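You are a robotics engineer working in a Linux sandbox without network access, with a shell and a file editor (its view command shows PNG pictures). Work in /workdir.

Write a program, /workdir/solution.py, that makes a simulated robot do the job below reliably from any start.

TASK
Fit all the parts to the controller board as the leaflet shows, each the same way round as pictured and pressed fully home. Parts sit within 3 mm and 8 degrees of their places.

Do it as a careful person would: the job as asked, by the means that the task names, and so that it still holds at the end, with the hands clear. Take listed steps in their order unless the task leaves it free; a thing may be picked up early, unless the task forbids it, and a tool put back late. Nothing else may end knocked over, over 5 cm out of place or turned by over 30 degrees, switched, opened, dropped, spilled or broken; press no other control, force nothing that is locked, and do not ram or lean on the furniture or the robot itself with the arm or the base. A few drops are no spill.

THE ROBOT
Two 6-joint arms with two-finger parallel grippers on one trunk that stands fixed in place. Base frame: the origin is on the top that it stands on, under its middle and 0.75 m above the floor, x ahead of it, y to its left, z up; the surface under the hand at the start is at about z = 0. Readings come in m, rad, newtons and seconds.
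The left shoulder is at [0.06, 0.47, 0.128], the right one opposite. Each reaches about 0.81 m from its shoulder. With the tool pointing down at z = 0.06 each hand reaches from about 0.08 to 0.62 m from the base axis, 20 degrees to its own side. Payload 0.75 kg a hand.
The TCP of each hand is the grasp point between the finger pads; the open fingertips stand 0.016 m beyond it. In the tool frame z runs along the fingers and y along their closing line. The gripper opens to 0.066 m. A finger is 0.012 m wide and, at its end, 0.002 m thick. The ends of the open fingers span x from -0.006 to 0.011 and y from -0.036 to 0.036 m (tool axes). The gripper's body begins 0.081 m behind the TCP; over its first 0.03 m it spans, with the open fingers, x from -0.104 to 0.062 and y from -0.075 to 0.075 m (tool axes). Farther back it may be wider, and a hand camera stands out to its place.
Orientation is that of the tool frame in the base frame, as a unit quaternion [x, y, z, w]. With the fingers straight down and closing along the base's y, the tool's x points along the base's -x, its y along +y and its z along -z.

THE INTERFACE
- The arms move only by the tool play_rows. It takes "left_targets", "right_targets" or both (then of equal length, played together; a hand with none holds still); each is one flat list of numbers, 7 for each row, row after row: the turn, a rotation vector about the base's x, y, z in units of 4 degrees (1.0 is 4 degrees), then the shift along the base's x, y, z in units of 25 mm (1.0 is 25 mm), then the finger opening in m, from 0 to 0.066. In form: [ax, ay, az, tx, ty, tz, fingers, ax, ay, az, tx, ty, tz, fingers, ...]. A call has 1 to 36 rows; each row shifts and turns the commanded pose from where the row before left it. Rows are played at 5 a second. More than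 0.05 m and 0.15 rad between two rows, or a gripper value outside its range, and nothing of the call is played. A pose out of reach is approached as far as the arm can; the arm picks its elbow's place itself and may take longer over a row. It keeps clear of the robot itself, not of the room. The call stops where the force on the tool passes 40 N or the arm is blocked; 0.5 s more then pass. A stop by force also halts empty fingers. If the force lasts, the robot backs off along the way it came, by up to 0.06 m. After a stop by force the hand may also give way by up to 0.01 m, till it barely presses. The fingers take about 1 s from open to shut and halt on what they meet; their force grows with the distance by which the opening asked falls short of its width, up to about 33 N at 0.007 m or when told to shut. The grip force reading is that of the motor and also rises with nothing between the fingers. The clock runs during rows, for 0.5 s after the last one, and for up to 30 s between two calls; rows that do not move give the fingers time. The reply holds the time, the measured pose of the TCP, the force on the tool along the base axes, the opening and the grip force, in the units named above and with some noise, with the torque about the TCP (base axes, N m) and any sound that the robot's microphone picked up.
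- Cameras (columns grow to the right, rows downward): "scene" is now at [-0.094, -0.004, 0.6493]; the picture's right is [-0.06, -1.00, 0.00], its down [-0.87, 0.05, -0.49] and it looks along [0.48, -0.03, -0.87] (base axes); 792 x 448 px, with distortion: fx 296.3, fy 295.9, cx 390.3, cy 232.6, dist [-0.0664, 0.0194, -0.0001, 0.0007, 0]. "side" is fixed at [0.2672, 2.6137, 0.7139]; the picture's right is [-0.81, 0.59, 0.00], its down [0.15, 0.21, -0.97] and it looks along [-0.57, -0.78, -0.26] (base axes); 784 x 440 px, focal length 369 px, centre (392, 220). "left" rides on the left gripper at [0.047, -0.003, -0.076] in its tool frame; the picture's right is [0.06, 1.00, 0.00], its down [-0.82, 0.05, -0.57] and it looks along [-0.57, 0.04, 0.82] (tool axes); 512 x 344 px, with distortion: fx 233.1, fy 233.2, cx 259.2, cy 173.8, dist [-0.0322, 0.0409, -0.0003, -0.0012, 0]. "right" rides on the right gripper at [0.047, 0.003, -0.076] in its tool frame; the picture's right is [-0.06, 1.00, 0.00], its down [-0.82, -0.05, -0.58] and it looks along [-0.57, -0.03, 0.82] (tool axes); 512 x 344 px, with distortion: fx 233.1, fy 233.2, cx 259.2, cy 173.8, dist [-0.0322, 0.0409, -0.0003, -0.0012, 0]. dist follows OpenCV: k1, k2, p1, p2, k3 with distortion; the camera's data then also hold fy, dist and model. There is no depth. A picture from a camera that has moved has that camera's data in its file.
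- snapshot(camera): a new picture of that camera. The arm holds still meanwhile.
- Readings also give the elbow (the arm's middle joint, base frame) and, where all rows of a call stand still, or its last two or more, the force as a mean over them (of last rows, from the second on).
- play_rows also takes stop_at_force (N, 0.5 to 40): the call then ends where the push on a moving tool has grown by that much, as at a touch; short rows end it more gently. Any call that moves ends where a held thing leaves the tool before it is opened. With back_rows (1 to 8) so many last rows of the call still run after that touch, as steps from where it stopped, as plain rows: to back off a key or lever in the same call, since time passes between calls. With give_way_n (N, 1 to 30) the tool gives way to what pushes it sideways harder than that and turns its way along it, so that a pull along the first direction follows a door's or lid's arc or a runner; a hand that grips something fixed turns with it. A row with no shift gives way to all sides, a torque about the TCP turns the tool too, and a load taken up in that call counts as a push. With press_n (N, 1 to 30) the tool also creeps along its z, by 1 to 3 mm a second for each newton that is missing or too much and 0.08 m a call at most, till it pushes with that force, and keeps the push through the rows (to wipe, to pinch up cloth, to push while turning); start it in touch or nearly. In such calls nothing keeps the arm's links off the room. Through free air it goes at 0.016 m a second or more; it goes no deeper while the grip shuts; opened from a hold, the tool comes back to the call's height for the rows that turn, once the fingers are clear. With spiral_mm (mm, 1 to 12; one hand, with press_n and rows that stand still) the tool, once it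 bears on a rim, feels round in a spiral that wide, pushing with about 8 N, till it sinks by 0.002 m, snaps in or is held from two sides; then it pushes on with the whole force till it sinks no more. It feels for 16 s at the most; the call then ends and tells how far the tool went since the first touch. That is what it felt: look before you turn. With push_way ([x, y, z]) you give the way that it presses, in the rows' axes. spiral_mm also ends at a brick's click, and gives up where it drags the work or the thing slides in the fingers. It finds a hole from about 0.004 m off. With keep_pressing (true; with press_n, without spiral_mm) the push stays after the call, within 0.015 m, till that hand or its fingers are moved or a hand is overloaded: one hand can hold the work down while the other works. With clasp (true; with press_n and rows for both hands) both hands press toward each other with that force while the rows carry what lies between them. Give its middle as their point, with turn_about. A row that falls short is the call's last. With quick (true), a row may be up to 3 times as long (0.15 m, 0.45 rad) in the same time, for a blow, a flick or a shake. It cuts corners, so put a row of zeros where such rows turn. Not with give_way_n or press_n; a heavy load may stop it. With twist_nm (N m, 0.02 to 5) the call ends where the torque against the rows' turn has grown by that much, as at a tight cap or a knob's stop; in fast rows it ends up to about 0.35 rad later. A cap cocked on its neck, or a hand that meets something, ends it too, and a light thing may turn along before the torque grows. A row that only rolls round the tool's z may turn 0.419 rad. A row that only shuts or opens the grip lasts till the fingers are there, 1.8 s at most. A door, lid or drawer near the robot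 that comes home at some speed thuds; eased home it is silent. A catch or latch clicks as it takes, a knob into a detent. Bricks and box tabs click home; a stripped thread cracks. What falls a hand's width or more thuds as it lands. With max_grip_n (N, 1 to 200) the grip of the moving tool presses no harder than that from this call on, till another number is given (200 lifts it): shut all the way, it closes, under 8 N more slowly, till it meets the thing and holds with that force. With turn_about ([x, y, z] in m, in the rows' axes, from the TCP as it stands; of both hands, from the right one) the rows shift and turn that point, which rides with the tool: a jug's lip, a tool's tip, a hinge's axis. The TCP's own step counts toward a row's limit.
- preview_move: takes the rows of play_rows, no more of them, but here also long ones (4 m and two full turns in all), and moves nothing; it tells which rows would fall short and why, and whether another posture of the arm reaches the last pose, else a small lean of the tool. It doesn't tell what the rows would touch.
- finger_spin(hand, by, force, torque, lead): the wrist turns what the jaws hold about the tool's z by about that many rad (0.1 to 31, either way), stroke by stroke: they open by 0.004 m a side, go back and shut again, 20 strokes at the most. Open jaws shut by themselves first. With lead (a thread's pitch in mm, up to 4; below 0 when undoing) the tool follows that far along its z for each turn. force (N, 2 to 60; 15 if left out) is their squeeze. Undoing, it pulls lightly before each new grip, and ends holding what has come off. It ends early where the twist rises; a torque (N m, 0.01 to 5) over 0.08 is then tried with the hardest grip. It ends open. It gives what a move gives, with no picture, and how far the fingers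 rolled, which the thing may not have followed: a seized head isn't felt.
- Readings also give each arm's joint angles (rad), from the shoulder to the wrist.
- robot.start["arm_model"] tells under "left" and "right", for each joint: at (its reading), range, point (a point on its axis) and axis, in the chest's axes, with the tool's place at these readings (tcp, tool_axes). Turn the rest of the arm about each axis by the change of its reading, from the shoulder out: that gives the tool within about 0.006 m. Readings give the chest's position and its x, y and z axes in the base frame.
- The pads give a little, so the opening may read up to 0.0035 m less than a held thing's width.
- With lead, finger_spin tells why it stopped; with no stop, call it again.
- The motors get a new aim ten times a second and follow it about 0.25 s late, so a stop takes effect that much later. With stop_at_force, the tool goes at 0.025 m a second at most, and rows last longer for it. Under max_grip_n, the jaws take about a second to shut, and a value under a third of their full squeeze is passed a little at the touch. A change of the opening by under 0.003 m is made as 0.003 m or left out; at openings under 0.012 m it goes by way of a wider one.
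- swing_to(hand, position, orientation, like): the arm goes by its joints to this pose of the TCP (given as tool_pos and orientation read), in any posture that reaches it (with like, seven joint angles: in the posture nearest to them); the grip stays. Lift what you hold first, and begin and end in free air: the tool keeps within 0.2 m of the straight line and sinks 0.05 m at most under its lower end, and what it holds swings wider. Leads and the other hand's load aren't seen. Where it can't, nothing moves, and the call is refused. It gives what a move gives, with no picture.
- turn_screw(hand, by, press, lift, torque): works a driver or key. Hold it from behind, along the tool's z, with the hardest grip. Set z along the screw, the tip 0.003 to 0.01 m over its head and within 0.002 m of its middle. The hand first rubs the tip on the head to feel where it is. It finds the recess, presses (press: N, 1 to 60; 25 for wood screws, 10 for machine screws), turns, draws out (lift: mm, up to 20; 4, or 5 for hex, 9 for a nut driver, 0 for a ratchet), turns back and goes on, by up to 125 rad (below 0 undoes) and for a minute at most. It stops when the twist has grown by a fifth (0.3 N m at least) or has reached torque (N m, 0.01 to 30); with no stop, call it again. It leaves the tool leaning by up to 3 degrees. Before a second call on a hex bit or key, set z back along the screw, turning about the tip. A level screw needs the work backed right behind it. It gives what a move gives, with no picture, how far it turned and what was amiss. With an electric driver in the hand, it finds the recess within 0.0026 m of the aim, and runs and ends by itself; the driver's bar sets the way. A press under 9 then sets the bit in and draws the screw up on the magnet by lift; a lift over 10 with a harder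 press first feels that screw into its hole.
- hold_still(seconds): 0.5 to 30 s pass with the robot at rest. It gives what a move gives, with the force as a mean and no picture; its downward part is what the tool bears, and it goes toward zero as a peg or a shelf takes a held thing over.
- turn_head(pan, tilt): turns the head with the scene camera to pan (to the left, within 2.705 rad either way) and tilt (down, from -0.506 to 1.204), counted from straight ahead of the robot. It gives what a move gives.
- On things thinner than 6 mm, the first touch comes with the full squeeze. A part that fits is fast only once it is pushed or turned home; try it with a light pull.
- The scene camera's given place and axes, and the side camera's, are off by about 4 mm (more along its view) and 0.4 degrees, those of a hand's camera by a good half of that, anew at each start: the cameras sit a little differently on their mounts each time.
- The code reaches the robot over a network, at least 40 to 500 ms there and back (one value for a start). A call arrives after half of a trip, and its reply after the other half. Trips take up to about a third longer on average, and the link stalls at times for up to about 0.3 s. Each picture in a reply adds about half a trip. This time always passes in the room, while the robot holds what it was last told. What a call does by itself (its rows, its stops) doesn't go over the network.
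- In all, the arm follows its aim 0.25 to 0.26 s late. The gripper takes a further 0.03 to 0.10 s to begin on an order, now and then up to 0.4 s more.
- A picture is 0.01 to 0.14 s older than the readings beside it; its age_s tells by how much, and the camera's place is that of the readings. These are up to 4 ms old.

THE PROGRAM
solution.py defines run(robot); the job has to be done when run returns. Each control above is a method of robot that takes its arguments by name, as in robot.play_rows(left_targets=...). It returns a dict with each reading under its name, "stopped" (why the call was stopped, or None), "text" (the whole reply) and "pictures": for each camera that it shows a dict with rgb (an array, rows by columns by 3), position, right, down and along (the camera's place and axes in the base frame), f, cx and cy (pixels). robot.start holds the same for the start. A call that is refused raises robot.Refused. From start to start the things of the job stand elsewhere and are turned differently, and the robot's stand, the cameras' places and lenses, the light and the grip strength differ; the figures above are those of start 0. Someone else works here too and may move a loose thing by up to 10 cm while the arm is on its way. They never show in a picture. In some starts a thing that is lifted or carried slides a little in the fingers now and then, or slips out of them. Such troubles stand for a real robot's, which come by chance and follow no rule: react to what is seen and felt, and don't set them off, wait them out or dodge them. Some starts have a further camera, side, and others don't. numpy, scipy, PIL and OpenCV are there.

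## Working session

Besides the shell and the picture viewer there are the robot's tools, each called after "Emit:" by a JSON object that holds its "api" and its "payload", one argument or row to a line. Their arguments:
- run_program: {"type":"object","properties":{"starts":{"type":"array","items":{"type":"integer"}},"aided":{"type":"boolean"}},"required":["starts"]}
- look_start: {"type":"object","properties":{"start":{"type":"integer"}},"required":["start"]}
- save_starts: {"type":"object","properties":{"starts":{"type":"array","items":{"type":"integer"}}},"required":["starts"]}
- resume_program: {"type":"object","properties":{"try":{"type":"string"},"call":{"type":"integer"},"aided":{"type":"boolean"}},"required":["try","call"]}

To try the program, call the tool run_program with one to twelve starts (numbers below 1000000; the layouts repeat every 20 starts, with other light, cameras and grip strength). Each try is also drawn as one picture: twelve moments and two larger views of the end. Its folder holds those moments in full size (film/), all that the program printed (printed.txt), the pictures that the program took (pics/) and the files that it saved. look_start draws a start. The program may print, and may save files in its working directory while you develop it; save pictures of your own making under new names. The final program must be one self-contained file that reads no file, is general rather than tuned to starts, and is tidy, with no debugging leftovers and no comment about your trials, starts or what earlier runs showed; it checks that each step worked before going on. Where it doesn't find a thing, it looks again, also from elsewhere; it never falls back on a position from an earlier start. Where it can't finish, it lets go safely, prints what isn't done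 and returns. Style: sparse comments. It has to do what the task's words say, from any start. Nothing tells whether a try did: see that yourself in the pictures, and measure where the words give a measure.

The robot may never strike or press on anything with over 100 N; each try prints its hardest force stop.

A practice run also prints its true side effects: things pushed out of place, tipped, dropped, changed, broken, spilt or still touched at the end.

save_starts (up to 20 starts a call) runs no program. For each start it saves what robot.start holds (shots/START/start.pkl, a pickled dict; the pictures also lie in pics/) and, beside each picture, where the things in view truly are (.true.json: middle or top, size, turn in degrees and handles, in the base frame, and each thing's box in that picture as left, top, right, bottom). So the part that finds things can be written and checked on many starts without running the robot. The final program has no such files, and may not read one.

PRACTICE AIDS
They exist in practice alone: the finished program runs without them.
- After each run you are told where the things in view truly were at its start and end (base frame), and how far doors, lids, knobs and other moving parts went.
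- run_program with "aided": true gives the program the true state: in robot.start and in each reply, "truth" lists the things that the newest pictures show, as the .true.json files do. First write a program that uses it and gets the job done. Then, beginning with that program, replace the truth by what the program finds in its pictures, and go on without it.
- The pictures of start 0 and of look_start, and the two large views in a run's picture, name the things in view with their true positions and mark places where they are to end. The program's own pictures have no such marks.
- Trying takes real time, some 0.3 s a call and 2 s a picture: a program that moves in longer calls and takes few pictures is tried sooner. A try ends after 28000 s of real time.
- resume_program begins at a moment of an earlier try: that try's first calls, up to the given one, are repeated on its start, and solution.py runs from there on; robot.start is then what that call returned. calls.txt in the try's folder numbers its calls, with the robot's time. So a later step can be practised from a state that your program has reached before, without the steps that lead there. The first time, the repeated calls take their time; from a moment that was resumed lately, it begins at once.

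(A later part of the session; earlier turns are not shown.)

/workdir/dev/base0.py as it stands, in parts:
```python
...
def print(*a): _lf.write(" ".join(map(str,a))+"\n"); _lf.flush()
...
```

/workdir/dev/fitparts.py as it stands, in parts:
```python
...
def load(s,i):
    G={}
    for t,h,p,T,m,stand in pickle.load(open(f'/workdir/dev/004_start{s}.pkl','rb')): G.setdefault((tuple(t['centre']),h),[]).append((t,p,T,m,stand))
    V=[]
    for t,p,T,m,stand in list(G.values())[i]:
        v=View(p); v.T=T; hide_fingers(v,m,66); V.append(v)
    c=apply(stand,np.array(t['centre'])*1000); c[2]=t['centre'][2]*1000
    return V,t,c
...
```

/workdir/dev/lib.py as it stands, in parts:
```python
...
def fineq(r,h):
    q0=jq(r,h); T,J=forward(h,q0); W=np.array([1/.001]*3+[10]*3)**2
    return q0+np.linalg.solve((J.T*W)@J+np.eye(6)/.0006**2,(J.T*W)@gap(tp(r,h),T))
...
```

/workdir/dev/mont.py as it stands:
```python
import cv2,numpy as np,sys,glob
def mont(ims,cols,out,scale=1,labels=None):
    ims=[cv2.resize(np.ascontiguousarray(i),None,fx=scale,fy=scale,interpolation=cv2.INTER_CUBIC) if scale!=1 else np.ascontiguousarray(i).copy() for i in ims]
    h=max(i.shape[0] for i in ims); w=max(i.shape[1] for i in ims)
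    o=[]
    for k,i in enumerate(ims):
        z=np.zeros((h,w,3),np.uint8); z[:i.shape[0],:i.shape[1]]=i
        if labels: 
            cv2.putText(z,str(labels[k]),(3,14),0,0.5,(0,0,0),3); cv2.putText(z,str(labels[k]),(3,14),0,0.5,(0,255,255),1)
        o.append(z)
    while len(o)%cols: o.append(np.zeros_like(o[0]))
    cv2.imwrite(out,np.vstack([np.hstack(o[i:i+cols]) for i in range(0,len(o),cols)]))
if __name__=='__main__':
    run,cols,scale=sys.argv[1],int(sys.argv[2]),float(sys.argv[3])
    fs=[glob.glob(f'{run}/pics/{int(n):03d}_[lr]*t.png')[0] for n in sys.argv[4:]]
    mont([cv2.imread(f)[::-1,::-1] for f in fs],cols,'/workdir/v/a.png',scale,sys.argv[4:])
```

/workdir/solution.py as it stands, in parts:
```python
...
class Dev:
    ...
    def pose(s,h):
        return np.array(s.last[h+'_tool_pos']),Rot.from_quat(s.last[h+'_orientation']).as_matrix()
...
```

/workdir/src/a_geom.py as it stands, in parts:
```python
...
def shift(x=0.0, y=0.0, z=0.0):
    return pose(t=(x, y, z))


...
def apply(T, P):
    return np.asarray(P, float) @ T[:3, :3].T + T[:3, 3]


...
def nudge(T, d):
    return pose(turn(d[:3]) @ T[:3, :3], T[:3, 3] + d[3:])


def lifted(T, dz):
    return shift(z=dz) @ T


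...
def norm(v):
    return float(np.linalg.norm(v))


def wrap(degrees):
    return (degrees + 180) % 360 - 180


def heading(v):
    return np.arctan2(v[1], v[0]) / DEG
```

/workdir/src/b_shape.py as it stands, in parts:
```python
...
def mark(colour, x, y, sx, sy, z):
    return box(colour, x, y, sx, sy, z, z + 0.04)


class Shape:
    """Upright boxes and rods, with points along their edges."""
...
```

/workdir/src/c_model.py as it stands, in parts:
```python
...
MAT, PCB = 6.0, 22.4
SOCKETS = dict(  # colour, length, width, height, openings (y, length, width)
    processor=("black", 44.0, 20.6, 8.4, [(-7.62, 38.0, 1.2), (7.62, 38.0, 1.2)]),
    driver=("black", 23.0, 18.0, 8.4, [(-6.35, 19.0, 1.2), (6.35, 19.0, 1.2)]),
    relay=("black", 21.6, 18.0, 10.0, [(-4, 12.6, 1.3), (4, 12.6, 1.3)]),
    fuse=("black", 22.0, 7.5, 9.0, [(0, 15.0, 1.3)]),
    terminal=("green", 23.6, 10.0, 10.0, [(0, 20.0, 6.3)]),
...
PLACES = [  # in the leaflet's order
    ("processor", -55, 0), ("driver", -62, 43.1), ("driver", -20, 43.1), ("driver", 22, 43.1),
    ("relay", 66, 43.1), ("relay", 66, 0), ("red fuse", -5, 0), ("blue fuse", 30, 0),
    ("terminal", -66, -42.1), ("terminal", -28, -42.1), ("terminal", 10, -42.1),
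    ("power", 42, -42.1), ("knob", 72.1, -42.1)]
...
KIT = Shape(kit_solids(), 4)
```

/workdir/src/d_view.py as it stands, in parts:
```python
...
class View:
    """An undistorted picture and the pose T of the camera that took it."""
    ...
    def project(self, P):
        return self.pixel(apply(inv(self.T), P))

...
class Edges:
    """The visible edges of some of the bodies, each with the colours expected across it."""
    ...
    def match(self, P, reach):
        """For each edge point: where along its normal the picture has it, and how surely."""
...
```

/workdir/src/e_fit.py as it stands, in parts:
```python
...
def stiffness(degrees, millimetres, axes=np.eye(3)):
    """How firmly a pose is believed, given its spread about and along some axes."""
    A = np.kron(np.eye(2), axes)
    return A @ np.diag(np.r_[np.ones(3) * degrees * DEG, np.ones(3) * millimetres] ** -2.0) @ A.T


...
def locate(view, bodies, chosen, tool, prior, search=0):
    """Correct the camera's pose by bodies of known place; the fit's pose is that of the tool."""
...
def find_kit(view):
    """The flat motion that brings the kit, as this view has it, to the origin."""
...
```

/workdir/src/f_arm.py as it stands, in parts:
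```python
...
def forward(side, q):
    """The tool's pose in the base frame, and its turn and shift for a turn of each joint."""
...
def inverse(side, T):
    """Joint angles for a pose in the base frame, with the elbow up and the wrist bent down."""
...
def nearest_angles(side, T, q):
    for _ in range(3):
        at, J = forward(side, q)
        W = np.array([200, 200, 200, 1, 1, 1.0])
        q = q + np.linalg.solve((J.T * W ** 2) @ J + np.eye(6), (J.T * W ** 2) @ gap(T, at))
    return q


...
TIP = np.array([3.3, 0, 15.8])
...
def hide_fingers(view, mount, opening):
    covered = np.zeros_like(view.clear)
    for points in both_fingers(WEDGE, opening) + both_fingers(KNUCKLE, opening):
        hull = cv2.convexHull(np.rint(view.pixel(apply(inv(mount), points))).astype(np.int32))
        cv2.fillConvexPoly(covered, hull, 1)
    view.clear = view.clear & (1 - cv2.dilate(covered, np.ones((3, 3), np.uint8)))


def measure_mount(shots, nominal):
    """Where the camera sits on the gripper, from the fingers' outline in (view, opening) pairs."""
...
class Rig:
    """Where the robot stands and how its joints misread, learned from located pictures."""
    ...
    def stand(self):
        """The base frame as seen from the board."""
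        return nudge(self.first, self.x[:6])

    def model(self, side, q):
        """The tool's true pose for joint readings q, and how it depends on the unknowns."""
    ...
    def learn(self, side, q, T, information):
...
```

View /workdir/v/a.png

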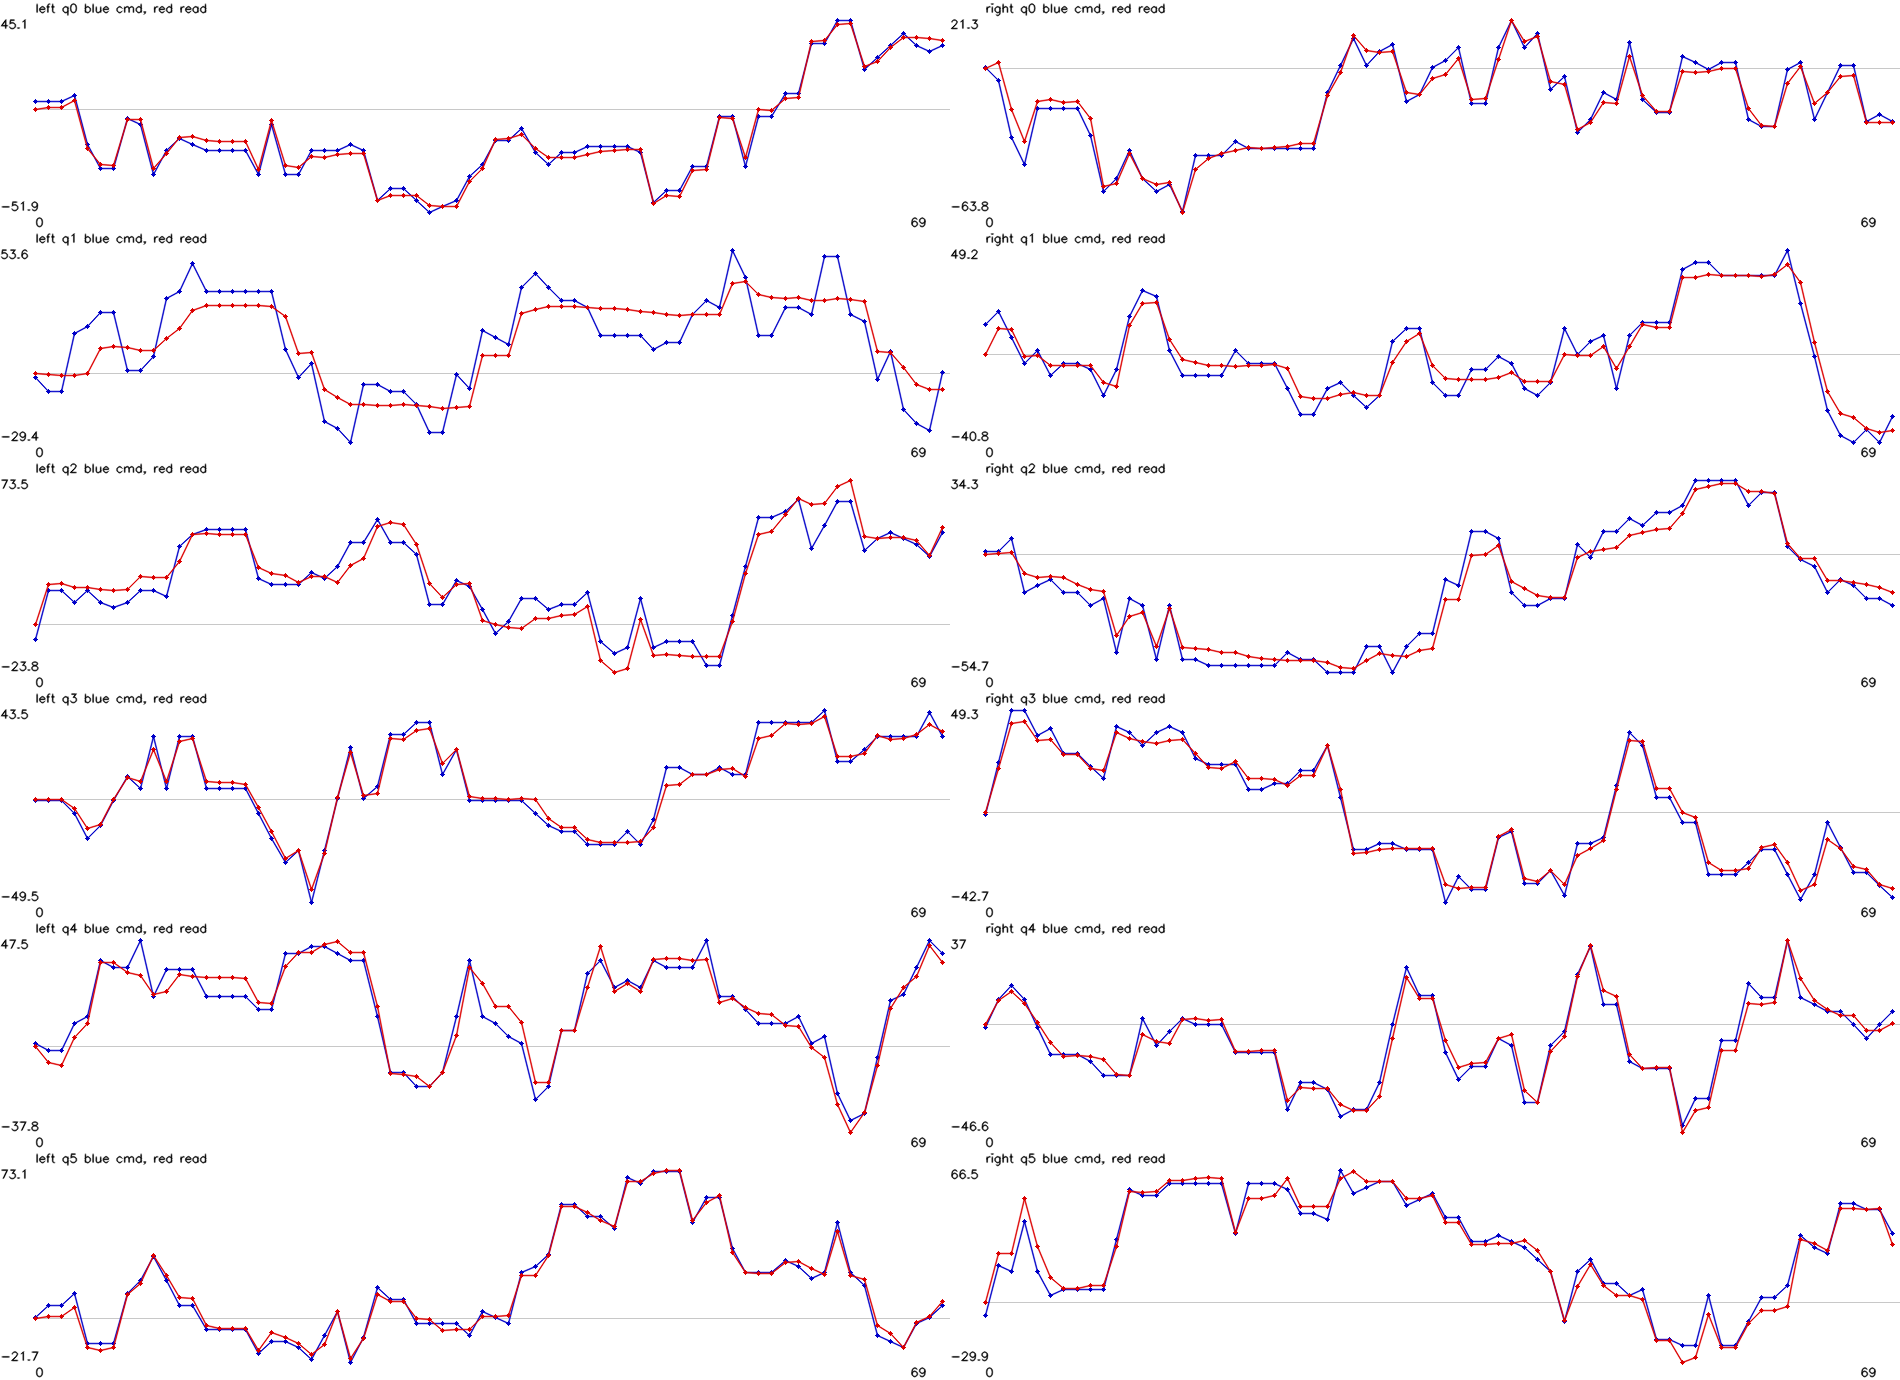

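```bash
cd /workdir; export OMP_NUM_THREADS=1; cat > dev/t16.py <<'E'
exec(open('/workdir/dev/lib.py').read())
run=sys.argv[1]; O=pickle.load(open(f'runs/{run}/out.pkl','rb')); ims=[]
seq=O[int(sys.argv[2])]; h=sys.argv[3]
last=fineq(seq[0][1],h)
for i,(p,r) in enumerate(seq[1:]):
    q=fineq(r,h); qc=p[h][-1]; S=[1e3]*3+[1]*3
    f=lambda a:' '.join('%5.1f'%x for x in a)
    print('%2d %d'%(i,len(p[h])-1),'|',' '.join('%3.0f'%x for x in (qc-p[h][0])*1e3),'|',f((q-last)*1e3),'| lag',f((qc-q)*1e3),'|',f(gap(forward(h,qc)[0],forward(h,q)[0])*S)); last=q
E
python3 dev/t16.py 008_start5 0 left
```

```text
 0 1 |   6 -12 -25   0   0 -25 |   5.7   0.3 -20.1   1.4  -1.6 -24.1 | lag   6.7  -1.3 -26.4  -1.8  10.7   3.7 | -15.4  -7.4   3.2   4.9  -1.9   8.7
 1 4 |   0  -6  25   0  -3   6 |   0.7  -0.4  20.6   0.1  -7.1   0.9 | lag   6.0  -6.9 -22.0  -1.9  14.8   8.8 | -12.9  -5.8  -2.5   3.7  -0.8  10.2
 2 1 |   0   0   0   0   0   0 |   0.0  -0.4   0.6   0.0  -1.1   0.0 | lag   6.0  -6.5 -22.6  -1.9  15.9   8.8 | -12.1  -5.3  -2.5   3.7  -0.7  10.1
 3 2 |   3  25  -6  -6  12   6 |   3.6   0.2  -2.0  -4.2  12.3   4.1 | lag   5.4  18.3 -26.6  -3.6  15.6  10.7 |   4.4   6.9  -4.9   3.2  -1.2  -1.7
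 4 4 | -25   3   6 -12   3 -25 | -24.1   1.0  -0.2  -9.8   6.4 -19.4 | lag   4.5  20.4 -20.4  -5.8  12.2   5.2 |   7.6  11.1   0.0   1.9  -0.9  -4.6
 5 1 | -12   6  -6   6  25   0 |  -8.3  10.9  -0.9   1.9  27.2  -1.7 | lag   0.8  15.5 -25.6  -1.7  10.0   6.8 |  -1.1   1.6  -5.8   1.9  -3.1  -0.6
 6 1 |   0   0  -3  12  -3   0 |  -0.2   0.6  -0.9  12.2  -0.1   1.5 | lag   1.0  14.8 -27.6  -1.8   7.1   5.3 |  -5.9  -1.0  -4.0   2.5  -4.0   0.3
 7 2 |  25 -25   3  12   0  25 |  23.1  -0.6   0.6  10.9  -4.5  26.4 | lag   3.0  -9.6 -25.2  -0.7  11.7   3.9 | -20.3 -11.1  -0.7   3.3  -2.8  12.4
 8 1 |  -3   0   6  -6  12   6 |   0.1  -0.9   6.5  -2.1  -1.5   5.4 | lag  -0.2  -8.6 -25.7  -4.6  25.1   4.6 | -10.3  -0.6  -3.8  -0.0  -1.9  12.1
 9 1 | -25   6   0  25 -25  12 | -24.8  -0.2  -0.1  15.5  -8.1  13.7 | lag  -0.3  -2.5 -25.6   4.9   8.3   2.9 | -14.9 -13.8  -3.7   3.0  -3.7   8.8
10 1 |  12  25  -3 -25  12 -12 |   7.4   5.2   0.1 -15.7   1.0 -10.1 | lag   4.3  17.3 -28.7  -4.5  19.3   0.9 |   4.7   7.7   4.2   2.4  -1.5  -0.5
11 1 |   6   3  25  25   0 -12 |   8.0   4.3   7.9  19.5   7.6 -10.5 | lag   2.2  16.0 -11.6   1.0  11.7  -0.6 |  14.5   7.1   3.0   1.0   0.9  -4.8
12 1 |  -3  12   6   0   0   0 |   0.6   7.8  13.6   1.3  -0.5  -0.5 | lag  -1.4  20.2 -19.2  -0.2  12.3  -0.1 |  11.4   6.8  -0.9  -0.0  -1.5  -4.8
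13 1 |  -3 -12   3 -25 -12 -12 |  -1.9   2.0   0.3 -20.7  -0.6 -13.6 | lag  -2.6   6.2 -16.5  -4.6   0.9   1.5 | -10.5  -0.7  -3.2  -0.1  -4.4   1.5
14 2 |   0   0   0   0   0   0 |  -0.6  -0.0  -0.3  -0.5   0.1  -1.6 | lag  -2.0   6.2 -16.3  -4.1   0.8   3.1 | -10.1  -0.9  -4.3   0.3  -4.1   1.4
15 1 |   0   0   0   0   0   0 |  -0.1   0.1  -0.2  -0.0  -0.1  -0.0 | lag  -1.9   6.1 -16.1  -4.0   0.9   3.1 | -10.0  -0.9  -4.2   0.3  -4.0   1.4
16 1 |   0   0   0   0   0   0 |   0.2  -0.0  -0.1  -0.9  -0.4   0.1 | lag  -2.1   6.1 -16.0  -3.2   1.3   3.0 |  -9.1  -1.4  -4.5   0.3  -3.9   1.3
17 1 | -12   0 -25 -12  -6 -12 | -14.3  -0.1 -16.8 -10.9 -10.7 -10.7 | lag   0.2   6.2 -24.3  -4.2   6.0   1.7 | -12.6  -2.2  -0.8   1.6  -4.4   3.8
18 4 |  25   0  -3 -12   0   6 |  24.7  -0.3  -2.8 -11.8  -0.2   8.9 | lag   0.4   6.6 -24.5  -4.4   6.2  -1.2 | -12.3  -2.3   2.3   1.8  -4.3   3.7
19 1 | -25 -25   0 -12  25   0 | -22.9  -4.4  -1.2 -12.9  16.2  -2.3 | lag  -1.7 -14.0 -23.4  -3.6  15.0   1.1 | -21.3  -7.7  -2.6   0.3  -3.8  14.0
20 4 |   0 -12   0   6   0  -3 |  -0.9 -15.9  -3.3   3.8   6.4  -3.4 | lag  -0.8 -10.1 -20.0  -1.4   8.6   1.5 | -19.6  -9.3  -2.3   1.1  -3.4  11.1
21 1 |  12   6   6 -25   3  -6 |   5.4   0.4   3.1 -19.0  -0.1  -5.3 | lag   5.8  -4.6 -17.1  -7.4  11.7   0.8 | -12.4   1.5   5.7   2.4  -1.1   7.4
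22 1 |   0 -25  -3  25   0  12 |  -0.0 -15.9  -0.1  17.1   3.6   5.1 | lag   5.9 -13.6 -20.0   0.4   8.1   7.7 | -22.2 -12.9  -2.0   4.5  -1.6  12.9
23 4 |   0  -3   6  25  -3  12 |   1.3  -3.4  -3.3  27.4   1.3  15.9 | lag   4.6 -13.2 -10.7  -1.9   3.8   3.7 | -18.5  -8.3   1.2   2.8  -0.9   9.9
24 4 |   3  -6  12  25  -3 -25 |   0.5  -3.3   8.8  21.8  -4.9 -22.8 | lag   7.1 -15.9  -7.5   1.3   5.7   1.5 | -14.8  -9.9   5.5   3.9   1.0  10.4
25 1 |  -3  25   0 -25   0  12 |   0.2   0.1   3.3 -20.8   0.0   9.5 | lag   3.9   9.0 -10.9  -2.9   5.6   4.0 |   1.8   4.5   0.3   1.8  -0.3  -1.4
26 1 | -25   0  12   6 -25  25 | -23.9  -0.4  16.2   1.0 -24.3  22.2 | lag   2.8   9.4 -15.1   2.1   4.9   6.9 |   0.2  -2.0  -4.4   2.8  -1.2  -0.4
27 1 |   6  -3 -12  25 -25  -6 |   2.3   0.3   2.1  26.5 -29.7  -3.5 | lag   6.5   6.1 -29.2   0.6   9.6   4.4 | -11.5  -7.0   2.3   5.5  -2.8   5.5
28 4 |   0   0   0   0   0   0 |   0.4   0.0  -1.1  -0.3  -0.2  -0.4 | lag   6.1   6.1 -28.1   0.9   9.8   4.8 | -10.2  -6.6   1.4   5.2  -2.6   5.2
29 1 |  -6  -6  -6   6  -6 -12 |  -0.4  -0.2 -10.0   4.5  -1.3  -8.3 | lag   0.5   0.3 -24.1   2.4   5.1   1.1 | -15.3 -11.0  -0.7   2.9  -3.9   7.1
30 1 |  -6 -12 -25   0   0   0 |  -5.1  -0.3 -19.7   0.9  -4.4  -0.3 | lag  -0.4 -11.4 -29.4   1.5   9.4   1.3 | -26.9 -16.2  -1.5   2.6  -4.6  15.0
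31 4 |   3   0   0 -25   6   0 |  -0.3  -1.0  -7.1 -17.2   6.2  -5.3 | lag   2.9 -10.4 -22.4  -6.3   9.2   6.7 | -23.4  -5.8  -2.9   2.0  -3.1  12.2
32 1 |   3  25  12  12  25   0 |   0.2   0.4   6.5   7.0  16.5   0.3 | lag   5.7  14.3 -16.8  -1.3  17.8   6.3 |  12.9   8.3   0.0   2.4   1.3  -2.4
33 1 |  12  -6  -3 -25  25  -6 |  12.3   0.4   0.8 -22.8  30.3  -0.1 | lag   5.4   7.9 -20.6  -3.5  12.5   0.4 |  -1.9   2.9   5.5   2.9  -0.9   2.0
34 1 |   6  25 -12   0 -25  12 |   7.0  22.0 -18.9  -1.2  -7.0   6.5 | lag   4.5  10.9 -13.7  -2.3  -5.5   5.9 |  -8.5  -2.0  -1.1   3.6  -2.6  -1.7
35 1 |  12  -3 -12   0  -3  -3 |  14.4   0.0  -2.2   0.3 -10.5   0.1 | lag   2.0   7.9 -23.5  -2.6   1.9   2.8 | -13.2  -4.6  -0.4   3.0  -4.0   2.9
36 1 |   0  -3   6   0  -6  -3 |   0.6   0.3  -1.3  -0.6   0.2   0.2 | lag   1.5   4.5 -16.2  -2.0  -4.3  -0.3 | -14.8  -6.3   2.1   2.6  -3.8   2.4
37 4 |   6  25  12   0  -3  25 |   2.1  18.0  -0.4   0.3  -7.1  20.0 | lag   5.3  11.6  -3.8  -2.3  -0.2   4.6 |   5.3   5.9   1.1   2.2   0.8  -5.0
38 2 | -12   6   0  -6 -25   3 |  -7.3   1.7   5.0  -0.6 -26.9  -0.3 | lag   0.6  15.8  -8.8  -7.8   1.7   7.9 |   3.8  11.0  -6.1  -0.5  -1.5  -5.8
39 2 |  -6  -6  -6  -6   6   6 |  -4.7   1.1  -0.2  -8.9   0.2  10.2 | lag  -0.7   8.7 -14.6  -4.9   7.5   3.7 |  -1.0   5.0  -3.8  -0.3  -2.1  -0.3
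40 2 |   6  -6   3  -3  25  25 |  -0.1   0.0   1.9  -4.6  23.0  24.1 | lag   5.4   2.7 -13.4  -3.3   9.5   4.6 |  -2.8   2.3   1.2   2.5  -0.1   2.6
41 1 |   0   0   0   0   0   0 |   0.2  -0.0   0.1   0.1   0.1   0.1 | lag   5.1   2.7 -13.5  -3.4   9.5   4.6 |  -2.9   2.3   1.0   2.4  -0.2   2.6
42 4 |   3  -3   6  -6  25  -6 |   1.6  -0.3   4.2  -5.8  19.2  -3.1 | lag   6.5  -0.0 -11.6  -3.6  15.2   1.7 |   1.2   5.0   5.1   2.2   1.4   3.5
43 1 |   0 -12 -25   0   6   0 |   1.5  -0.4 -27.4  -1.6  17.9  -3.7 | lag   5.0 -11.6  -9.2  -2.0   3.3   5.4 | -16.4  -7.0  -0.2   2.9  -0.6   8.8
44 2 |   0   0  -6   0 -12  -6 |   0.5  -0.1  -5.7   0.3 -19.8  -3.1 | lag   4.5 -11.5  -9.6  -2.3  11.1   2.5 |  -9.9  -3.1   2.1   1.9   0.5   8.9
45 1 |   0   0   3   6   3  25 |   0.4  -0.2   1.8  -0.0   3.7  22.3 | lag   4.1 -11.3  -8.3   3.8  10.3   5.2 |  -6.4  -7.9  -1.7   2.7   1.1   8.4
46 4 |  -3   0  25  -6  -3  -3 |  -0.1  -0.9  25.0   0.2  -3.6   0.0 | lag   1.2 -10.5  -8.3  -2.5  10.9   2.1 |  -8.2  -1.8  -0.8   0.3  -0.2   7.9
47 4 | -25  -6 -25  12  12   6 | -27.1  -0.5 -18.2   6.7  13.9   3.7 | lag   3.3 -16.0 -15.1   2.9   9.0   4.4 | -18.2 -12.9  -1.6   3.1  -1.0  12.8
48 2 |   6   3   3  25  -3   0 |   3.7  -0.9   0.3  20.8   0.6   1.8 | lag   5.5 -12.1 -12.4   7.1   5.5   2.6 | -13.4 -15.2   2.0   4.9   0.0  10.0
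49 1 |   0   0   0   0   0   0 |  -0.1  -0.4  -0.3   0.4  -0.1  -0.0 | lag   5.6 -11.8 -12.1   6.6   5.6   2.7 | -12.8 -14.4   2.1   4.8   0.1   9.7
50 2 |  12  12   0  -3   0 -25 |  13.1   0.2  -0.7   4.5  -0.5 -25.1 | lag   4.5   0.0 -11.4  -0.9   6.1   2.8 |  -5.0  -1.7   1.9   2.6  -0.2   3.3
51 2 |   0   6 -12   0  12  12 |   0.1  -0.0   0.1   0.2   0.0   9.3 | lag   4.3   6.1 -23.5  -1.1  18.1   5.5 |   0.1   1.4  -0.8   2.7  -0.5   3.8
52 1 |  25  -3   0   3 -25   0 |  26.3   0.0   0.1   2.2 -18.8   3.4 | lag   3.1   3.1 -23.6  -0.3  11.9   2.1 |  -7.5  -4.2   1.2   3.0  -1.9   5.4
53 4 |   0  25  25  -3   0 -25 |  -0.2  13.7  17.4   0.8   1.6 -28.1 | lag   3.2  14.4 -15.9  -4.1  10.4   5.2 |   5.5   8.2  -1.1   1.3  -0.5  -2.8
54 1 | -25 -12  25   0  -6 -12 | -19.6   0.6  24.3  -4.1  -4.0 -10.0 | lag  -2.1   1.8 -15.3   0.1   8.3   3.2 |  -4.5  -2.4  -5.2   0.1  -2.4   3.5
55 1 |  25 -25  25  25  -6   0 |  23.8  -5.7  20.1  18.4  -2.6  -0.4 | lag  -0.9 -17.5 -10.3   6.7   4.9   3.6 | -16.4 -17.2  -5.7   2.1  -1.9  12.0
56 2 |   0   0   0   0   0   0 |  -0.1  -1.3   1.3   1.4  -0.4  -0.1 | lag  -0.8 -16.3 -11.7   5.3   5.3   3.7 | -16.8 -15.8  -5.3   2.1  -2.2  11.7
57 1 |  12  12   3   0   0   6 |   6.0  -0.4   8.6   6.0  -4.8   5.6 | lag   5.3  -3.9 -17.3  -0.7  10.1   4.1 |  -9.8  -4.9   1.7   3.6  -1.0   6.9
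58 1 |   0   0   6   0   3  -3 |   0.6   0.4   8.1  -0.4  -0.6   0.1 | lag   4.6  -4.2 -19.4  -0.3  13.8   0.9 |  -8.6  -4.9   4.3   3.3  -1.0   7.8
59 1 |  25  -3 -25   0 -12  -6 |  28.0  -1.1  -2.9   0.4  -9.1  -3.5 | lag   1.6  -6.1 -41.5  -0.7  10.9  -1.5 | -31.2 -19.5   3.7   5.4  -7.1  15.0
60 4 |   0  25  12   6   3   3 |   0.4  -0.1   0.5   3.4  -4.4  -2.6 | lag   1.2  19.0 -30.1   1.8  18.3   4.1 |   7.1   2.6  -2.5   2.5  -2.0  -1.1
61 2 |  12   0  12 -25 -25  25 |   8.3   1.0   8.4 -19.4 -20.9  21.2 | lag   4.9  18.0 -26.4  -3.7  14.2   7.9 |   2.7   6.6  -1.8   3.1  -1.5  -1.7
62 2 |   0 -25   0   0 -12 -25 |   0.4  -0.7   3.4   0.2 -12.3 -22.0 | lag   4.5  -6.3 -29.9  -3.9  14.5   4.8 | -20.1  -8.6   0.8   4.3  -3.6  11.9
63 1 | -25  -3 -25   6   3  -6 | -21.7  -0.9 -28.8   1.5   8.9  -1.9 | lag   1.2  -8.4 -26.1   0.6   8.6   0.7 | -21.6 -14.3   0.6   3.5  -4.2  12.1
64 1 |   6 -25   6   6  25 -25 |   2.5 -21.5  -0.7   8.3  20.5 -22.9 | lag   4.7 -12.0 -19.4  -1.7  13.1  -1.4 | -16.3  -8.5   6.9   3.3  -1.2  11.9
65 4 |   6  12   3   0  25  -3 |   6.9  -0.5   0.2  -1.6  25.4  -3.9 | lag   3.8   0.5 -16.6  -0.1  12.7  -0.5 |  -2.9  -1.8   4.7   2.5  -0.3   4.6
66 2 |   6 -25  -3   0   3  -3 |   5.5  -6.6   0.1   0.5   9.6  -6.8 | lag   4.3 -17.9 -19.7  -0.6   6.1   3.3 | -26.6 -16.6   1.3   4.1  -2.5  14.9
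67 4 |  -6  -6  -3   0  12  12 |   0.0  -7.1  -1.4   2.0   4.7  12.5 | lag  -1.7 -16.8 -21.3  -2.5  13.4   2.8 | -22.0 -11.3  -3.7   0.5  -3.4  14.9
68 2 |  -3  -3  -6  12  12   3 |  -0.7  -2.0  -7.5   4.8  14.0   3.0 | lag  -4.1 -17.8 -19.8   4.7  11.5   2.8 | -19.3 -18.0  -7.0   0.7  -3.2  14.9
69 4 |   3  25  12 -12  -6   6 |  -1.2  -0.0  13.8  -3.2  -7.8   7.0 | lag   0.1   7.2 -21.6  -4.1  13.3   1.8 |  -3.1   2.9  -0.5   0.7  -2.4   2.6
```

```bash
cd /workdir; export OMP_NUM_THREADS=1; python3 - <<'E'
exec(open('/workdir/dev/lib.py').read())
O=pickle.load(open('runs/007_start6/out.pkl','rb')); last=None
for tag,r in O[14:76]:
    q=fineq(r,'right'); p=np.array(r['right_tool_pos'])*1000
    if last is not None: print(tag,' '.join('%5.1f'%x for x in p-lp),'|',' '.join('%5.1f'%x for x in (q-last)*1e3))
    last,lp=q,p
E
```

```text
zero8   0.0  -0.1  -0.2 |  -0.1   0.2   0.2  -0.0  -0.0  -0.0
x1   0.0   0.1   0.0 |   0.1   0.1  -0.1   0.0  -0.1   0.0
x1   1.0  -0.3  -0.4 |  -2.0   0.9  -0.3  -0.1  -0.7  -0.7
x1   0.9  -0.6  -0.9 |  -2.3   2.7  -1.3   0.0   0.8  -2.1
x1   0.7   0.7   0.4 |  -0.3   0.8  -2.6  -0.3  -0.8  -0.1
x1   1.4   0.0   0.1 |  -2.8   1.7  -3.6   0.5   1.3  -2.3
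x1   0.1   0.1   0.0 |  -0.0   0.8  -1.3  -0.0   0.6  -0.0
x1   1.4  -0.1   0.2 |  -2.3   1.6  -3.3  -0.3   1.1  -2.8
x1   0.1   0.1   0.0 |  -0.0   0.6  -1.1  -0.0   0.4  -0.0
x1   1.0  -0.4   0.2 |  -2.5   0.4  -0.9   0.4   0.2  -2.2
x1   0.1   0.0   0.0 |  -0.1   0.6  -1.1  -0.1   1.4  -0.0
x-1   0.1   0.1   0.1 |  -0.0  -0.0  -0.3  -0.0  -0.1  -0.0
x-1   0.1   0.1   0.0 |  -0.0   0.1  -0.2  -0.0  -0.2  -0.0
x-1   0.1   0.0   0.0 |   0.3   0.1  -0.1  -1.3  -0.1   0.2
x-1  -0.1  -0.1  -0.1 |   0.0   0.0   0.3   0.0   0.1   0.0
x-1   0.0   0.0  -0.1 |   0.1   0.2  -0.0  -0.2   0.2   0.0
x-1  -0.9   0.0  -0.7 |   1.6   0.1   2.2   0.1  -1.4   2.4
x-1  -0.7  -0.3  -0.6 |   0.6   0.0   2.1   0.4   0.2   0.1
x-1  -0.4   0.1  -0.1 |   1.0  -0.4   1.1  -0.3  -0.5   1.0
x-1  -1.2  -0.3  -0.8 |   1.6   0.3   2.2   0.3   0.7   1.9
x-1  -0.4   0.2   0.0 |   1.3  -0.4   0.9  -0.6  -0.3  -0.1
y1  -0.5   0.2  -0.2 |   1.0   0.2   0.3   0.1  -0.0   1.7
y1  -0.3   0.2   0.0 |   0.9   0.0  -0.0  -0.2  -0.0   0.3
y1  -0.1   0.1   0.0 |   0.3   0.0  -0.1  -0.1  -0.0   1.6
y1   0.0   0.2   0.1 |   0.2   0.3  -1.1  -0.1   0.1   0.1
y1   0.6   1.3   1.2 |   0.4  -0.0  -4.1   0.0  -0.4   0.1
y1  -0.1   0.4   0.4 |   0.4   0.0  -1.4   0.4   0.3   0.1
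y1  -0.8   1.0   0.2 |   2.7   0.8  -1.7  -0.1   0.2   2.9
y1   0.3   1.0  -0.1 |   0.5   4.3  -7.2   0.2   4.8   0.1
y1  -0.1   0.2  -0.1 |   0.7   1.2  -1.5  -0.3   0.7   0.2
y1  -0.9   1.0  -0.1 |   2.6   0.6  -0.7  -0.0  -0.3   2.2
y-1   0.1   0.2   0.1 |   0.0   0.5  -1.3   0.0   0.4   0.0
y-1   0.0   0.0   0.0 |  -0.0   0.5  -0.5   0.0   0.3   0.0
y-1   0.0   0.0  -0.1 |   0.0   0.2   0.0   0.0  -0.1   0.0
y-1   0.0   0.0  -0.1 |   0.0   0.2   0.0   0.0  -0.1   0.0
y-1   0.0  -0.1  -0.1 |  -0.1   0.1   0.2  -0.0   0.0  -0.0
y-1  -0.8  -1.1  -1.4 |   0.0   0.1   4.8   0.3  -0.0  -0.0
y-1  -0.3  -0.4  -0.7 |   0.1  -0.6   3.5   0.0  -2.3   0.0
y-1   0.4  -1.2  -0.7 |  -2.2  -0.5   2.9   0.3  -0.2  -2.1
y-1   0.3  -0.9  -1.4 |  -1.5   0.0   4.9  -0.3  -3.9  -0.4
y-1  -0.1  -1.1  -0.6 |  -0.9  -0.6   3.1  -0.4   0.1  -1.7
z1   0.0  -0.1   0.0 |  -0.3  -0.1   0.1   0.2   0.1  -0.1
z1  -0.2  -0.4   0.2 |  -0.1  -0.3  -0.0   0.1   2.3  -0.0
z1  -0.2  -0.6   0.4 |  -0.2  -0.4  -0.5  -0.2   4.1  -0.0
z1  -0.2  -0.4   0.3 |   0.0  -0.9   0.1  -0.3   2.5   0.0
z1  -0.4  -0.5   0.3 |   0.1   0.3  -1.6  -0.1   5.3   0.0
z1  -0.3  -0.5   0.4 |  -0.2  -0.6  -0.4   0.4   3.6  -0.1
z1   0.3   0.7   2.1 |   0.1  -1.1  -5.7   0.3   4.9   0.0
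z1  -0.2  -0.3   1.2 |   0.1  -1.0  -2.3  -0.2   5.2   0.0
z1  -0.1  -0.2   1.5 |  -0.0  -3.0  -0.1  -0.0   2.2  -0.0
z1  -0.1  -0.2   0.9 |  -0.0  -1.1  -1.6  -0.0   3.6  -0.0
z-1   0.2   0.2   1.2 |   0.0  -1.3  -1.8  -0.4   1.0   0.0
z-1   0.1   0.1   0.3 |  -0.1  -0.9   0.2   0.2  -0.5  -0.1
z-1   0.6   0.8   0.0 |  -0.1   0.1  -0.3  -0.2  -4.5  -0.7
z-1   0.2   0.3   0.1 |  -0.1  -0.3   0.3   0.2  -2.4  -0.0
z-1   0.3   0.6   0.2 |   0.0  -0.1  -0.6   0.3  -2.1  -0.0
z-1   0.4   0.4  -0.4 |  -0.3  -0.3   1.8   0.3  -5.5  -0.1
z-1  -0.2  -0.6  -1.1 |  -0.2  -0.8   5.4  -0.3  -4.8  -0.0
z-1   0.3   0.4   0.0 |  -0.0   0.2  -0.5  -0.2  -1.7   0.0
z-1   0.2   0.6  -0.8 |   0.3   0.2   2.3  -0.0  -6.1   0.1
z-1   0.0   0.1  -1.0 |   0.1  -0.2   3.8  -0.1  -6.3   0.0
```

```bash
cd /workdir; export OMP_NUM_THREADS=1; cat >> src/c_model.py <<'E'


# ---------------------------------------------------------------- the parts

def headers(count, y):
    pins = (np.arange(count) - (count - 1) / 2) * 2.54
    return ([box("black", 0, s * y, count * 2.54 - 0.2, 2.4, 0, 2.4) for s in (-1, 1)]
            + [box("gold", x, s * y, 0.7, 0.7, -6, 0) for s in (-1, 1) for x in pins])


def fuse(colour):
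    return ([box(colour, 0, 0, 18.6, 3.9, 0, 10.5), box(colour, 0, 0, 19, 4.75, 10.5, 12.4)]
            + [box("metal", x, 0, 5.2, 0.7, -6.5, 0) for x in (-4.6, 4.6)])


def plug(colour, poles):
    xs = (np.arange(poles) - (poles - 1) / 2) * 5.08
    return ([box(colour, 0, 0, poles * 5.08 + 0.8, 13.5, 0, 13.95), box(colour, 0, 0, poles * 5.08 - 1.2, 5.2, -7.45, 0)]
            + [mark("hole", x, 0, 3, 4.6, 13.95) for x in xs]
            + [box("metal", x, -6.85, 2.8, 0.2, 8.2, 11) for x in xs])


SOLIDS = {
    "processor": [box("navy", 0, 0, 44, 18.4, 2.4, 4), box("metal", 5.6, 0, 19.9, 15.8, 4, 9.35),
                  box("metal", -18, 0, 6.3, 8, 4, 7.4), box("silk", -9.5, 0, 4, 5.9, 4, 6.3)] + headers(15, 7.62),
    "driver": [box("red", 0, 0, 20.2, 15, 2.4, 4), box("red", 2.4, 0, 14, 12.8, 4, 17.05),
               box("metal", -7.45, 0, 4.5, 8.8, 4, 8.35)] + headers(8, 6.35),
    "relay": [box("orange", 0, 0, 19.9, 15.45, 0, 23.9)]
    + [box("metal", x, y, 4.85, 0.8, -8.1, 0) for x in (-3.62, 3.62) for y in (-4, 4)],
    "red fuse": fuse("red"), "blue fuse": fuse("blue"), "terminal": plug("green", 4), "power": plug("grey", 2),
    "knob": [rod("black", 0, 0, 17, 0, 15.5), rod("metal", 0, 0, 12, 15.5, 16)]}
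SHAPES = {name: Shape(solids, 1.5) for name, solids in SOLIDS.items()}


def seat(place):
    name, x, y = place
    return shift(x, y, 29.0 if name == "knob" else PCB + SOCKETS[name.split()[-1]][3])


E
cat >> src/f_arm.py <<'E'
def hand_pose(point, yaw, lean):
    """The tool with its fingertips' middle at a point.

    At yaw 0 the camera is on the robot's side; a positive lean tips the hand toward the camera.
    """
    return shift(*point) @ rot(EZ, 90 + yaw) @ rot(EY, 180 - lean) @ shift(*-TIP)


class Hand:
    """One arm with its gripper and camera."""

    def __init__(self, robot, rig, side):
        self.robot, self.rig, self.side = robot, rig, side
        self.opening, self.lag, self.drift, self.seen_at = 66.0, np.zeros(6), np.zeros(6), np.zeros(6)
        self.note(robot.start)
        view = View(robot.start["pictures"][side])
        self.told_mount = inv(forward(side, self.q)[0]) @ view.read
        self.mount = measure_mount([(view, self.width)], self.told_mount)

    def note(self, reply):
        side = self.side
        a, s = reply[side + "_joint angles"], 1 if side == "right" else -1
        q = np.array([s * a[0], a[1], a[3], s * a[4], a[5], s * a[6]])
        read = pose(Rotation.from_quat(reply[side + "_orientation"]).as_matrix(), 1000 * np.array(reply[side + "_tool_pos"]))
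        T, J = forward(side, q)
        A = J.T * np.array([1000, 1000, 1000, 10, 10, 10]) ** 2
        self.q = q + np.linalg.solve(A @ J + np.eye(6) * 1600 ** 2, A @ gap(read, T))
        self.width, self.squeeze = 1000 * reply[side + "_opening"], reply[side + "_grasp_force"]
        self.force = self.rig.stand[:3, :3] @ reply[side + "_force"]

    def pose_at(self, q):
        near = np.exp(-np.sum((q - self.seen_at) ** 2) / 0.5 ** 2)
        return nudge(self.rig.model(self.side, q)[0], near * self.drift)

    @property
    def tool(self):
        return self.pose_at(self.q)

    def angles(self, T):
        """The joint readings at which the tool truly has the pose T, or None."""
        wanted = inv(self.rig.stand) @ T
        q = inverse(self.side, wanted)
        for _ in range(3):
            if q is not None:
                q = inverse(self.side, forward(self.side, q)[0] @ inv(self.pose_at(q)) @ T)
        return q

    def band(self, q):
        """How far each joint's aim has to lead it before it slides."""
        reach = abs(forward(self.side, q)[1][5, 1]) / 500
        return np.array([1.5 + 1.0 * reach, 1.0 + 13 * reach ** 2, 6, 3.2, 3.5, 2.5]) / 1000

    def play(self, aims, openings=None, **options):
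        """Lead the arm's aim through joint angles, one to a row."""
        aims = [self.q + self.lag] + list(aims)
        poses = [forward(self.side, q)[0] for q in aims]
        openings = [self.opening] * len(poses[1:]) if openings is None else openings
        rows = [np.r_[gap(B, A) / np.repeat([4 * DEG, 25], 3), o / 1000] for A, B, o in zip(poses, poses[1:], openings)]
        for first in range(0, len(rows), 36):
            reply = self.robot.play_rows(**{self.side + "_targets": np.ravel(rows[first:first + 36]).tolist()}, **options)
            if reply["stopped"]:
                break
        self.note(reply)
        self.opening, band = openings[-1], self.band(self.q)
        self.lag = (aims[-1] - self.q).clip(-band, band)
        return reply

    def go(self, *poses, step=30, still=1, **options):
        """Move through poses, each leg straight, and lead each joint by its friction at the end."""
        path, T, q = [], self.tool, self.q
        for goal in poses:
            end = self.angles(goal)
            for n in range(1, 99):
                leg = [self.angles(pose(self.pose_at(q + t * (end - q))[:3, :3], T[:3, 3] + t * (goal - T)[:3, 3]))
                       for t in np.arange(1, n) / n] + [end]
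                marks = [forward(self.side, a)[0] for a in [q] + leg]
                steps = np.array([gap(B, A) for A, B in zip(marks, marks[1:])])
                if np.linalg.norm(steps[:, :3], axis=1).max() < 0.11 and np.linalg.norm(steps[:, 3:], axis=1).max() < step:
                    break
            path, T, q = path + leg, goal, end
        lag, band, aims = self.lag, self.band(q), []
        for a, b in zip([self.q] + path, path):
            share = np.abs((b - a) / 0.0012).clip(0, 1) ** 2
            lag = (1 - share) * lag + share * np.sign(b - a) * band
            aims.append(b + lag)
        return self.play(aims + aims[-1:] * still, **options)

    def grip(self, opening, **options):
        return self.play([self.q + self.lag], [opening], **options)

    def look(self, bodies, fixed=(0,)):
        """Take a picture and place its camera by the things of known place in it."""
        view = View(self.robot.snapshot(camera=self.side)["pictures"][self.side])
        hide_fingers(view, self.mount, self.width)
        self.q = nearest_angles(self.side, view.read @ inv(self.told_mount), self.q)
        T, doubt = self.rig.model(self.side, self.q)[0], self.rig.doubt(self.side, self.q)
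        spread = np.sqrt(np.diag(doubt))
        pixels = 300 * (norm(spread[:3]) + norm(spread[3:]) / 150)
        view.T = T @ self.mount
        if norm(spread[3:]) > 60:
            T = find_kit(view) @ T
            view.T, doubt = T @ self.mount, np.linalg.inv(stiffness(4, 25))
        fit = locate(view, bodies, fixed, T, np.linalg.inv(doubt), int(min(pixels, 25)))
        view.located = fit.quality > 0.35 and fit.support > 25
        if view.located:
            self.rig.learn(self.side, self.q, fit.T, fit.information)
            self.seen_at, self.drift = self.q, gap(fit.T, self.rig.model(self.side, self.q)[0])
        view.T, view.fit = self.tool @ self.mount, fit
        return view


E
cat > dev/devhead.py <<'E'
import pickle,time,os
_lf=open("log.txt","w"); _t0=time.time()
np.set_printoptions(precision=2,suppress=True,linewidth=200)
def log(*a): _lf.write('%5.0f '%(time.time()-_t0)+" ".join(('%.2f'%x if isinstance(x,float) else str(x)) for x in a)+"\n"); _lf.flush()
S6=np.array([57.3]*3+[1]*3)
class Spy:
    def __init__(s,r): s.r=r; s.start=r.start; s.Refused=r.Refused; s.n=0; s.truth={}; s.all=[]; s.see(r.start)
    def see(s,r):
        s.last=r
        if r.get('truth'): s.now=r['truth']; s.all=r['truth']+s.all[:300]
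    def __getattr__(s,name):
        def f(**k):
            r=getattr(s.r,name)(**k); s.n+=1; s.see(r)
            t=r.get('text','')
            if r.get('stopped') or 'sound' in t or 'heard' in t: log('  call',s.n,name,'STOP',r.get('stopped'),[l for l in t.split('\n') if not l.startswith(('left_','right_','chest','head','time'))])
            return r
        return f
def overlay(v,bodies,chosen,s=2,crop=None,gamma=.8):
    im=(255*(cv2.resize(v.rgb,None,fx=s,fy=s,interpolation=cv2.INTER_CUBIC).clip(0,255)/255)**gamma).astype(np.uint8)[...,::-1].copy()
    if chosen:
        E=Edges(v,bodies,chosen,learn=True,most=3000)
        if E.count:
            tg,w=E.match(E.P,2); uv=v.project(E.P); w=w*np.exp(-(tg-np.sum(uv*E.normal,1))**2)
            for i,u in enumerate(uv): cv2.circle(im,tuple(((u+.5)*s*16-8).astype(int)),10,(0,255,255) if w[i]>.15 else (255,0,255),-1,cv2.LINE_AA,4)
    if crop is not None:
        u=(v.project(np.array(crop[0],float))+.5)*s; im=cv2.getRectSubPix(im,(int(crop[1]*s),)*2,tuple(map(float,u)))
    return im[::-1,::-1]
def show(tag,v,bodies,chosen,at,size=130,s=3):
    os.makedirs('dbg',exist_ok=True); cv2.imwrite(f'dbg/{tag}.jpg',overlay(v,bodies,chosen,s,(at,size)))
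def save_state(name,rig,hands,**more):
    pickle.dump((rig.__dict__,{h.side:{k:v for k,v in h.__dict__.items() if k not in('robot','rig')} for h in hands},more),open(name,'wb'))
def load_state(name,robot):
    r,hs,more=pickle.load(open(name,'rb')); rig=Rig(); rig.__dict__.update(r); H={}
    for s,d in hs.items(): h=Hand.__new__(Hand); h.__dict__.update(d); h.robot,h.rig=robot,rig; H[s]=h
    return rig,H,more
K0=[(KIT,np.eye(4))]
def calibrate(rig,H,sides):
    for side in sides:
        h=H[side]; s=1 if side=='right' else -1
        for p,yaw,lean in[((40*s,-10,190),0,-15),((60*s,-20,130),40*s,-10),((50*s,-20,90),-50*s,10),((40*s,-20,100),10*s,30),((160*s,-20,100),0,0)]:
            h.go(hand_pose(p,yaw,lean),step=40); v=h.look(K0); log('cal',side,'q %.2f'%v.fit.quality,v.located,h.drift*S6,'miss',gap(h.tool,hand_pose(p,yaw,lean))*S6)
def truth_part(robot,rig,name,label,near=None,flip=1):
    c=[t for t in robot.all if t['name']==label]
    if near is not None: c.sort(key=lambda t:norm(np.array(t['centre'][:2])-near))
    t=c[0]; p=apply(rig.stand,np.array(t['centre'])*1000); p[2]=t['centre'][2]*1000
    R=rot(EZ,t['yaw']+90)@rot(EX,flip*t['tilt'])
    return shift(*p)@R@shift(*-SHAPES[name].centre)
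def refit(views,name,T,deg=8,mm=5,reaches=(12,9,6,4,3,2,2)):
    sh=SHAPES[name]; C=T@shift(*sh.centre); f=Fit(views,K0+[(sh,T)],[1],C,stiffness(deg,mm),reaches); return f.T@shift(*-sh.centre),f
def servo(h,T,n=3,tol=.6,**k):
    for i in range(n):
        h.go(T,**k); e=gap(h.tool@shift(*TIP),T@shift(*TIP)); log('   servo',e*S6)
        if norm(e[3:])<tol: break
def inhand(h,name,G,tag=None,deg=(1.5,4,1.5),mm=(1.5,.5,1.5),reaches=(6,4,3,2,2)):
    sh=SHAPES[name]; v=h.look(K0+[(sh,h.tool@G)]); T=h.tool@G; C=h.tool@shift(*TIP)
    f=Fit([v],K0+[(sh,T)],[1],C,stiffness(np.array(deg),np.array(mm),C[:3,:3]),reaches); T=f.T@inv(C)@T; G2=inv(h.tool)@T
    if tag: show(tag,v,K0+[(sh,T)],[0,1],T[:3,3])
    return G2,T,f,v
E
cat > dev/exp_a.py <<'E'
def run(robot):
    robot=Spy(robot); rig=Rig(); H={s:Hand(robot,rig,s) for s in('left','right')}
    H['left'].go(hand_pose((-380,-130,170),0,0),step=40)
    calibrate(rig,H,['right']); h=H['right']; name='processor'; sh=SHAPES[name]
    T=truth_part(robot,rig,name,'processor module'); V=[]
    yaw=wrap(heading(T[:3,0])+90); log('yaw',yaw)
    yaw=wrap(yaw+180) if abs(yaw)>90 else yaw
    for dz,dy in((70,30),(35,0)):
        h.go(hand_pose(T[:3,3]+[0,0,dz],yaw+dy,0)); V.append(h.look(K0+[(sh,T)])); T,f=refit(V,name,T); log('part',f.quality,T[:3,3],T[2,:3])
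    show('part',V[-1],K0+[(sh,T)],[0,1],T[:3,3])
    yaw=wrap(heading(T[:3,0])+90); yaw=wrap(yaw+180) if abs(yaw)>90 else yaw
    g=apply(T,[0,0,1.2]); h.grip(32); servo(h,hand_pose(g+[0,0,14],yaw,0)); v=h.look(K0+[(sh,T)]); T,f=refit([v],name,T,1,.5,(3,2,2)); g=apply(T,[0,0,1.2])
    servo(h,hand_pose(g,yaw,0),step=8); G=inv(h.tool)@T
    h.grip(0); log('width',h.width,h.squeeze); G1,T1,f,v=inhand(h,name,G,'held0'); log('held',f.quality,gap(G1,G)*S6)
    h.go(lifted(h.tool,50)); G2,T2,f,v=inhand(h,name,G1,'held1'); log('held',f.quality,gap(G2,G1)*S6,h.width); G=G2
    S=seat(PLACES[0]); h.go(lifted(S,25)@inv(G)); 
    for i,z in enumerate((12,9,8,8)):
        h.go(lifted(S,z)@inv(G),step=8); G2,T,f,v=inhand(h,name,G,f'hover{i}',(.5,1,.5),(.5,.3,.5),(3,2,2)); log('hover',robot.n,f.quality,v.fit.quality,'dG',gap(G2,G)*S6,'part',gap(T,S)*S6); G=G2
    save_state('state.pkl',rig,H.values(),G=G); log('saved',robot.n)
    for k,off in enumerate([(2.5,2.5),(0,2),(0,1.3),(0,.7),(0,0)]):
        P=shift(*off)@S
        servo(h,lifted(P,7.5)@inv(G),n=4,tol=.4,step=8)
        for z in(5,3,1):
            h.go(lifted(P,z)@inv(G),step=8); G2,T,f,v=inhand(h,name,G,f'try{k}_{z}',(.5,1,.5),(.5,.3,.5),(3,2,2)); log('try',off,z,'dG',gap(G2,G)*S6,'part',gap(T,S)*S6,'F',h.force); G=G2
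        h.go(lifted(P,9)@inv(G),step=8)
E
cat > dev/mk.sh <<'E'
#!/bin/sh
cd /workdir; cat src/*.py dev/devhead.py "$@" > solution.py; python3 -m py_compile solution.py
E
chmod +x dev/mk.sh; dev/mk.sh dev/exp_a.py
```

```text
(no output)
```

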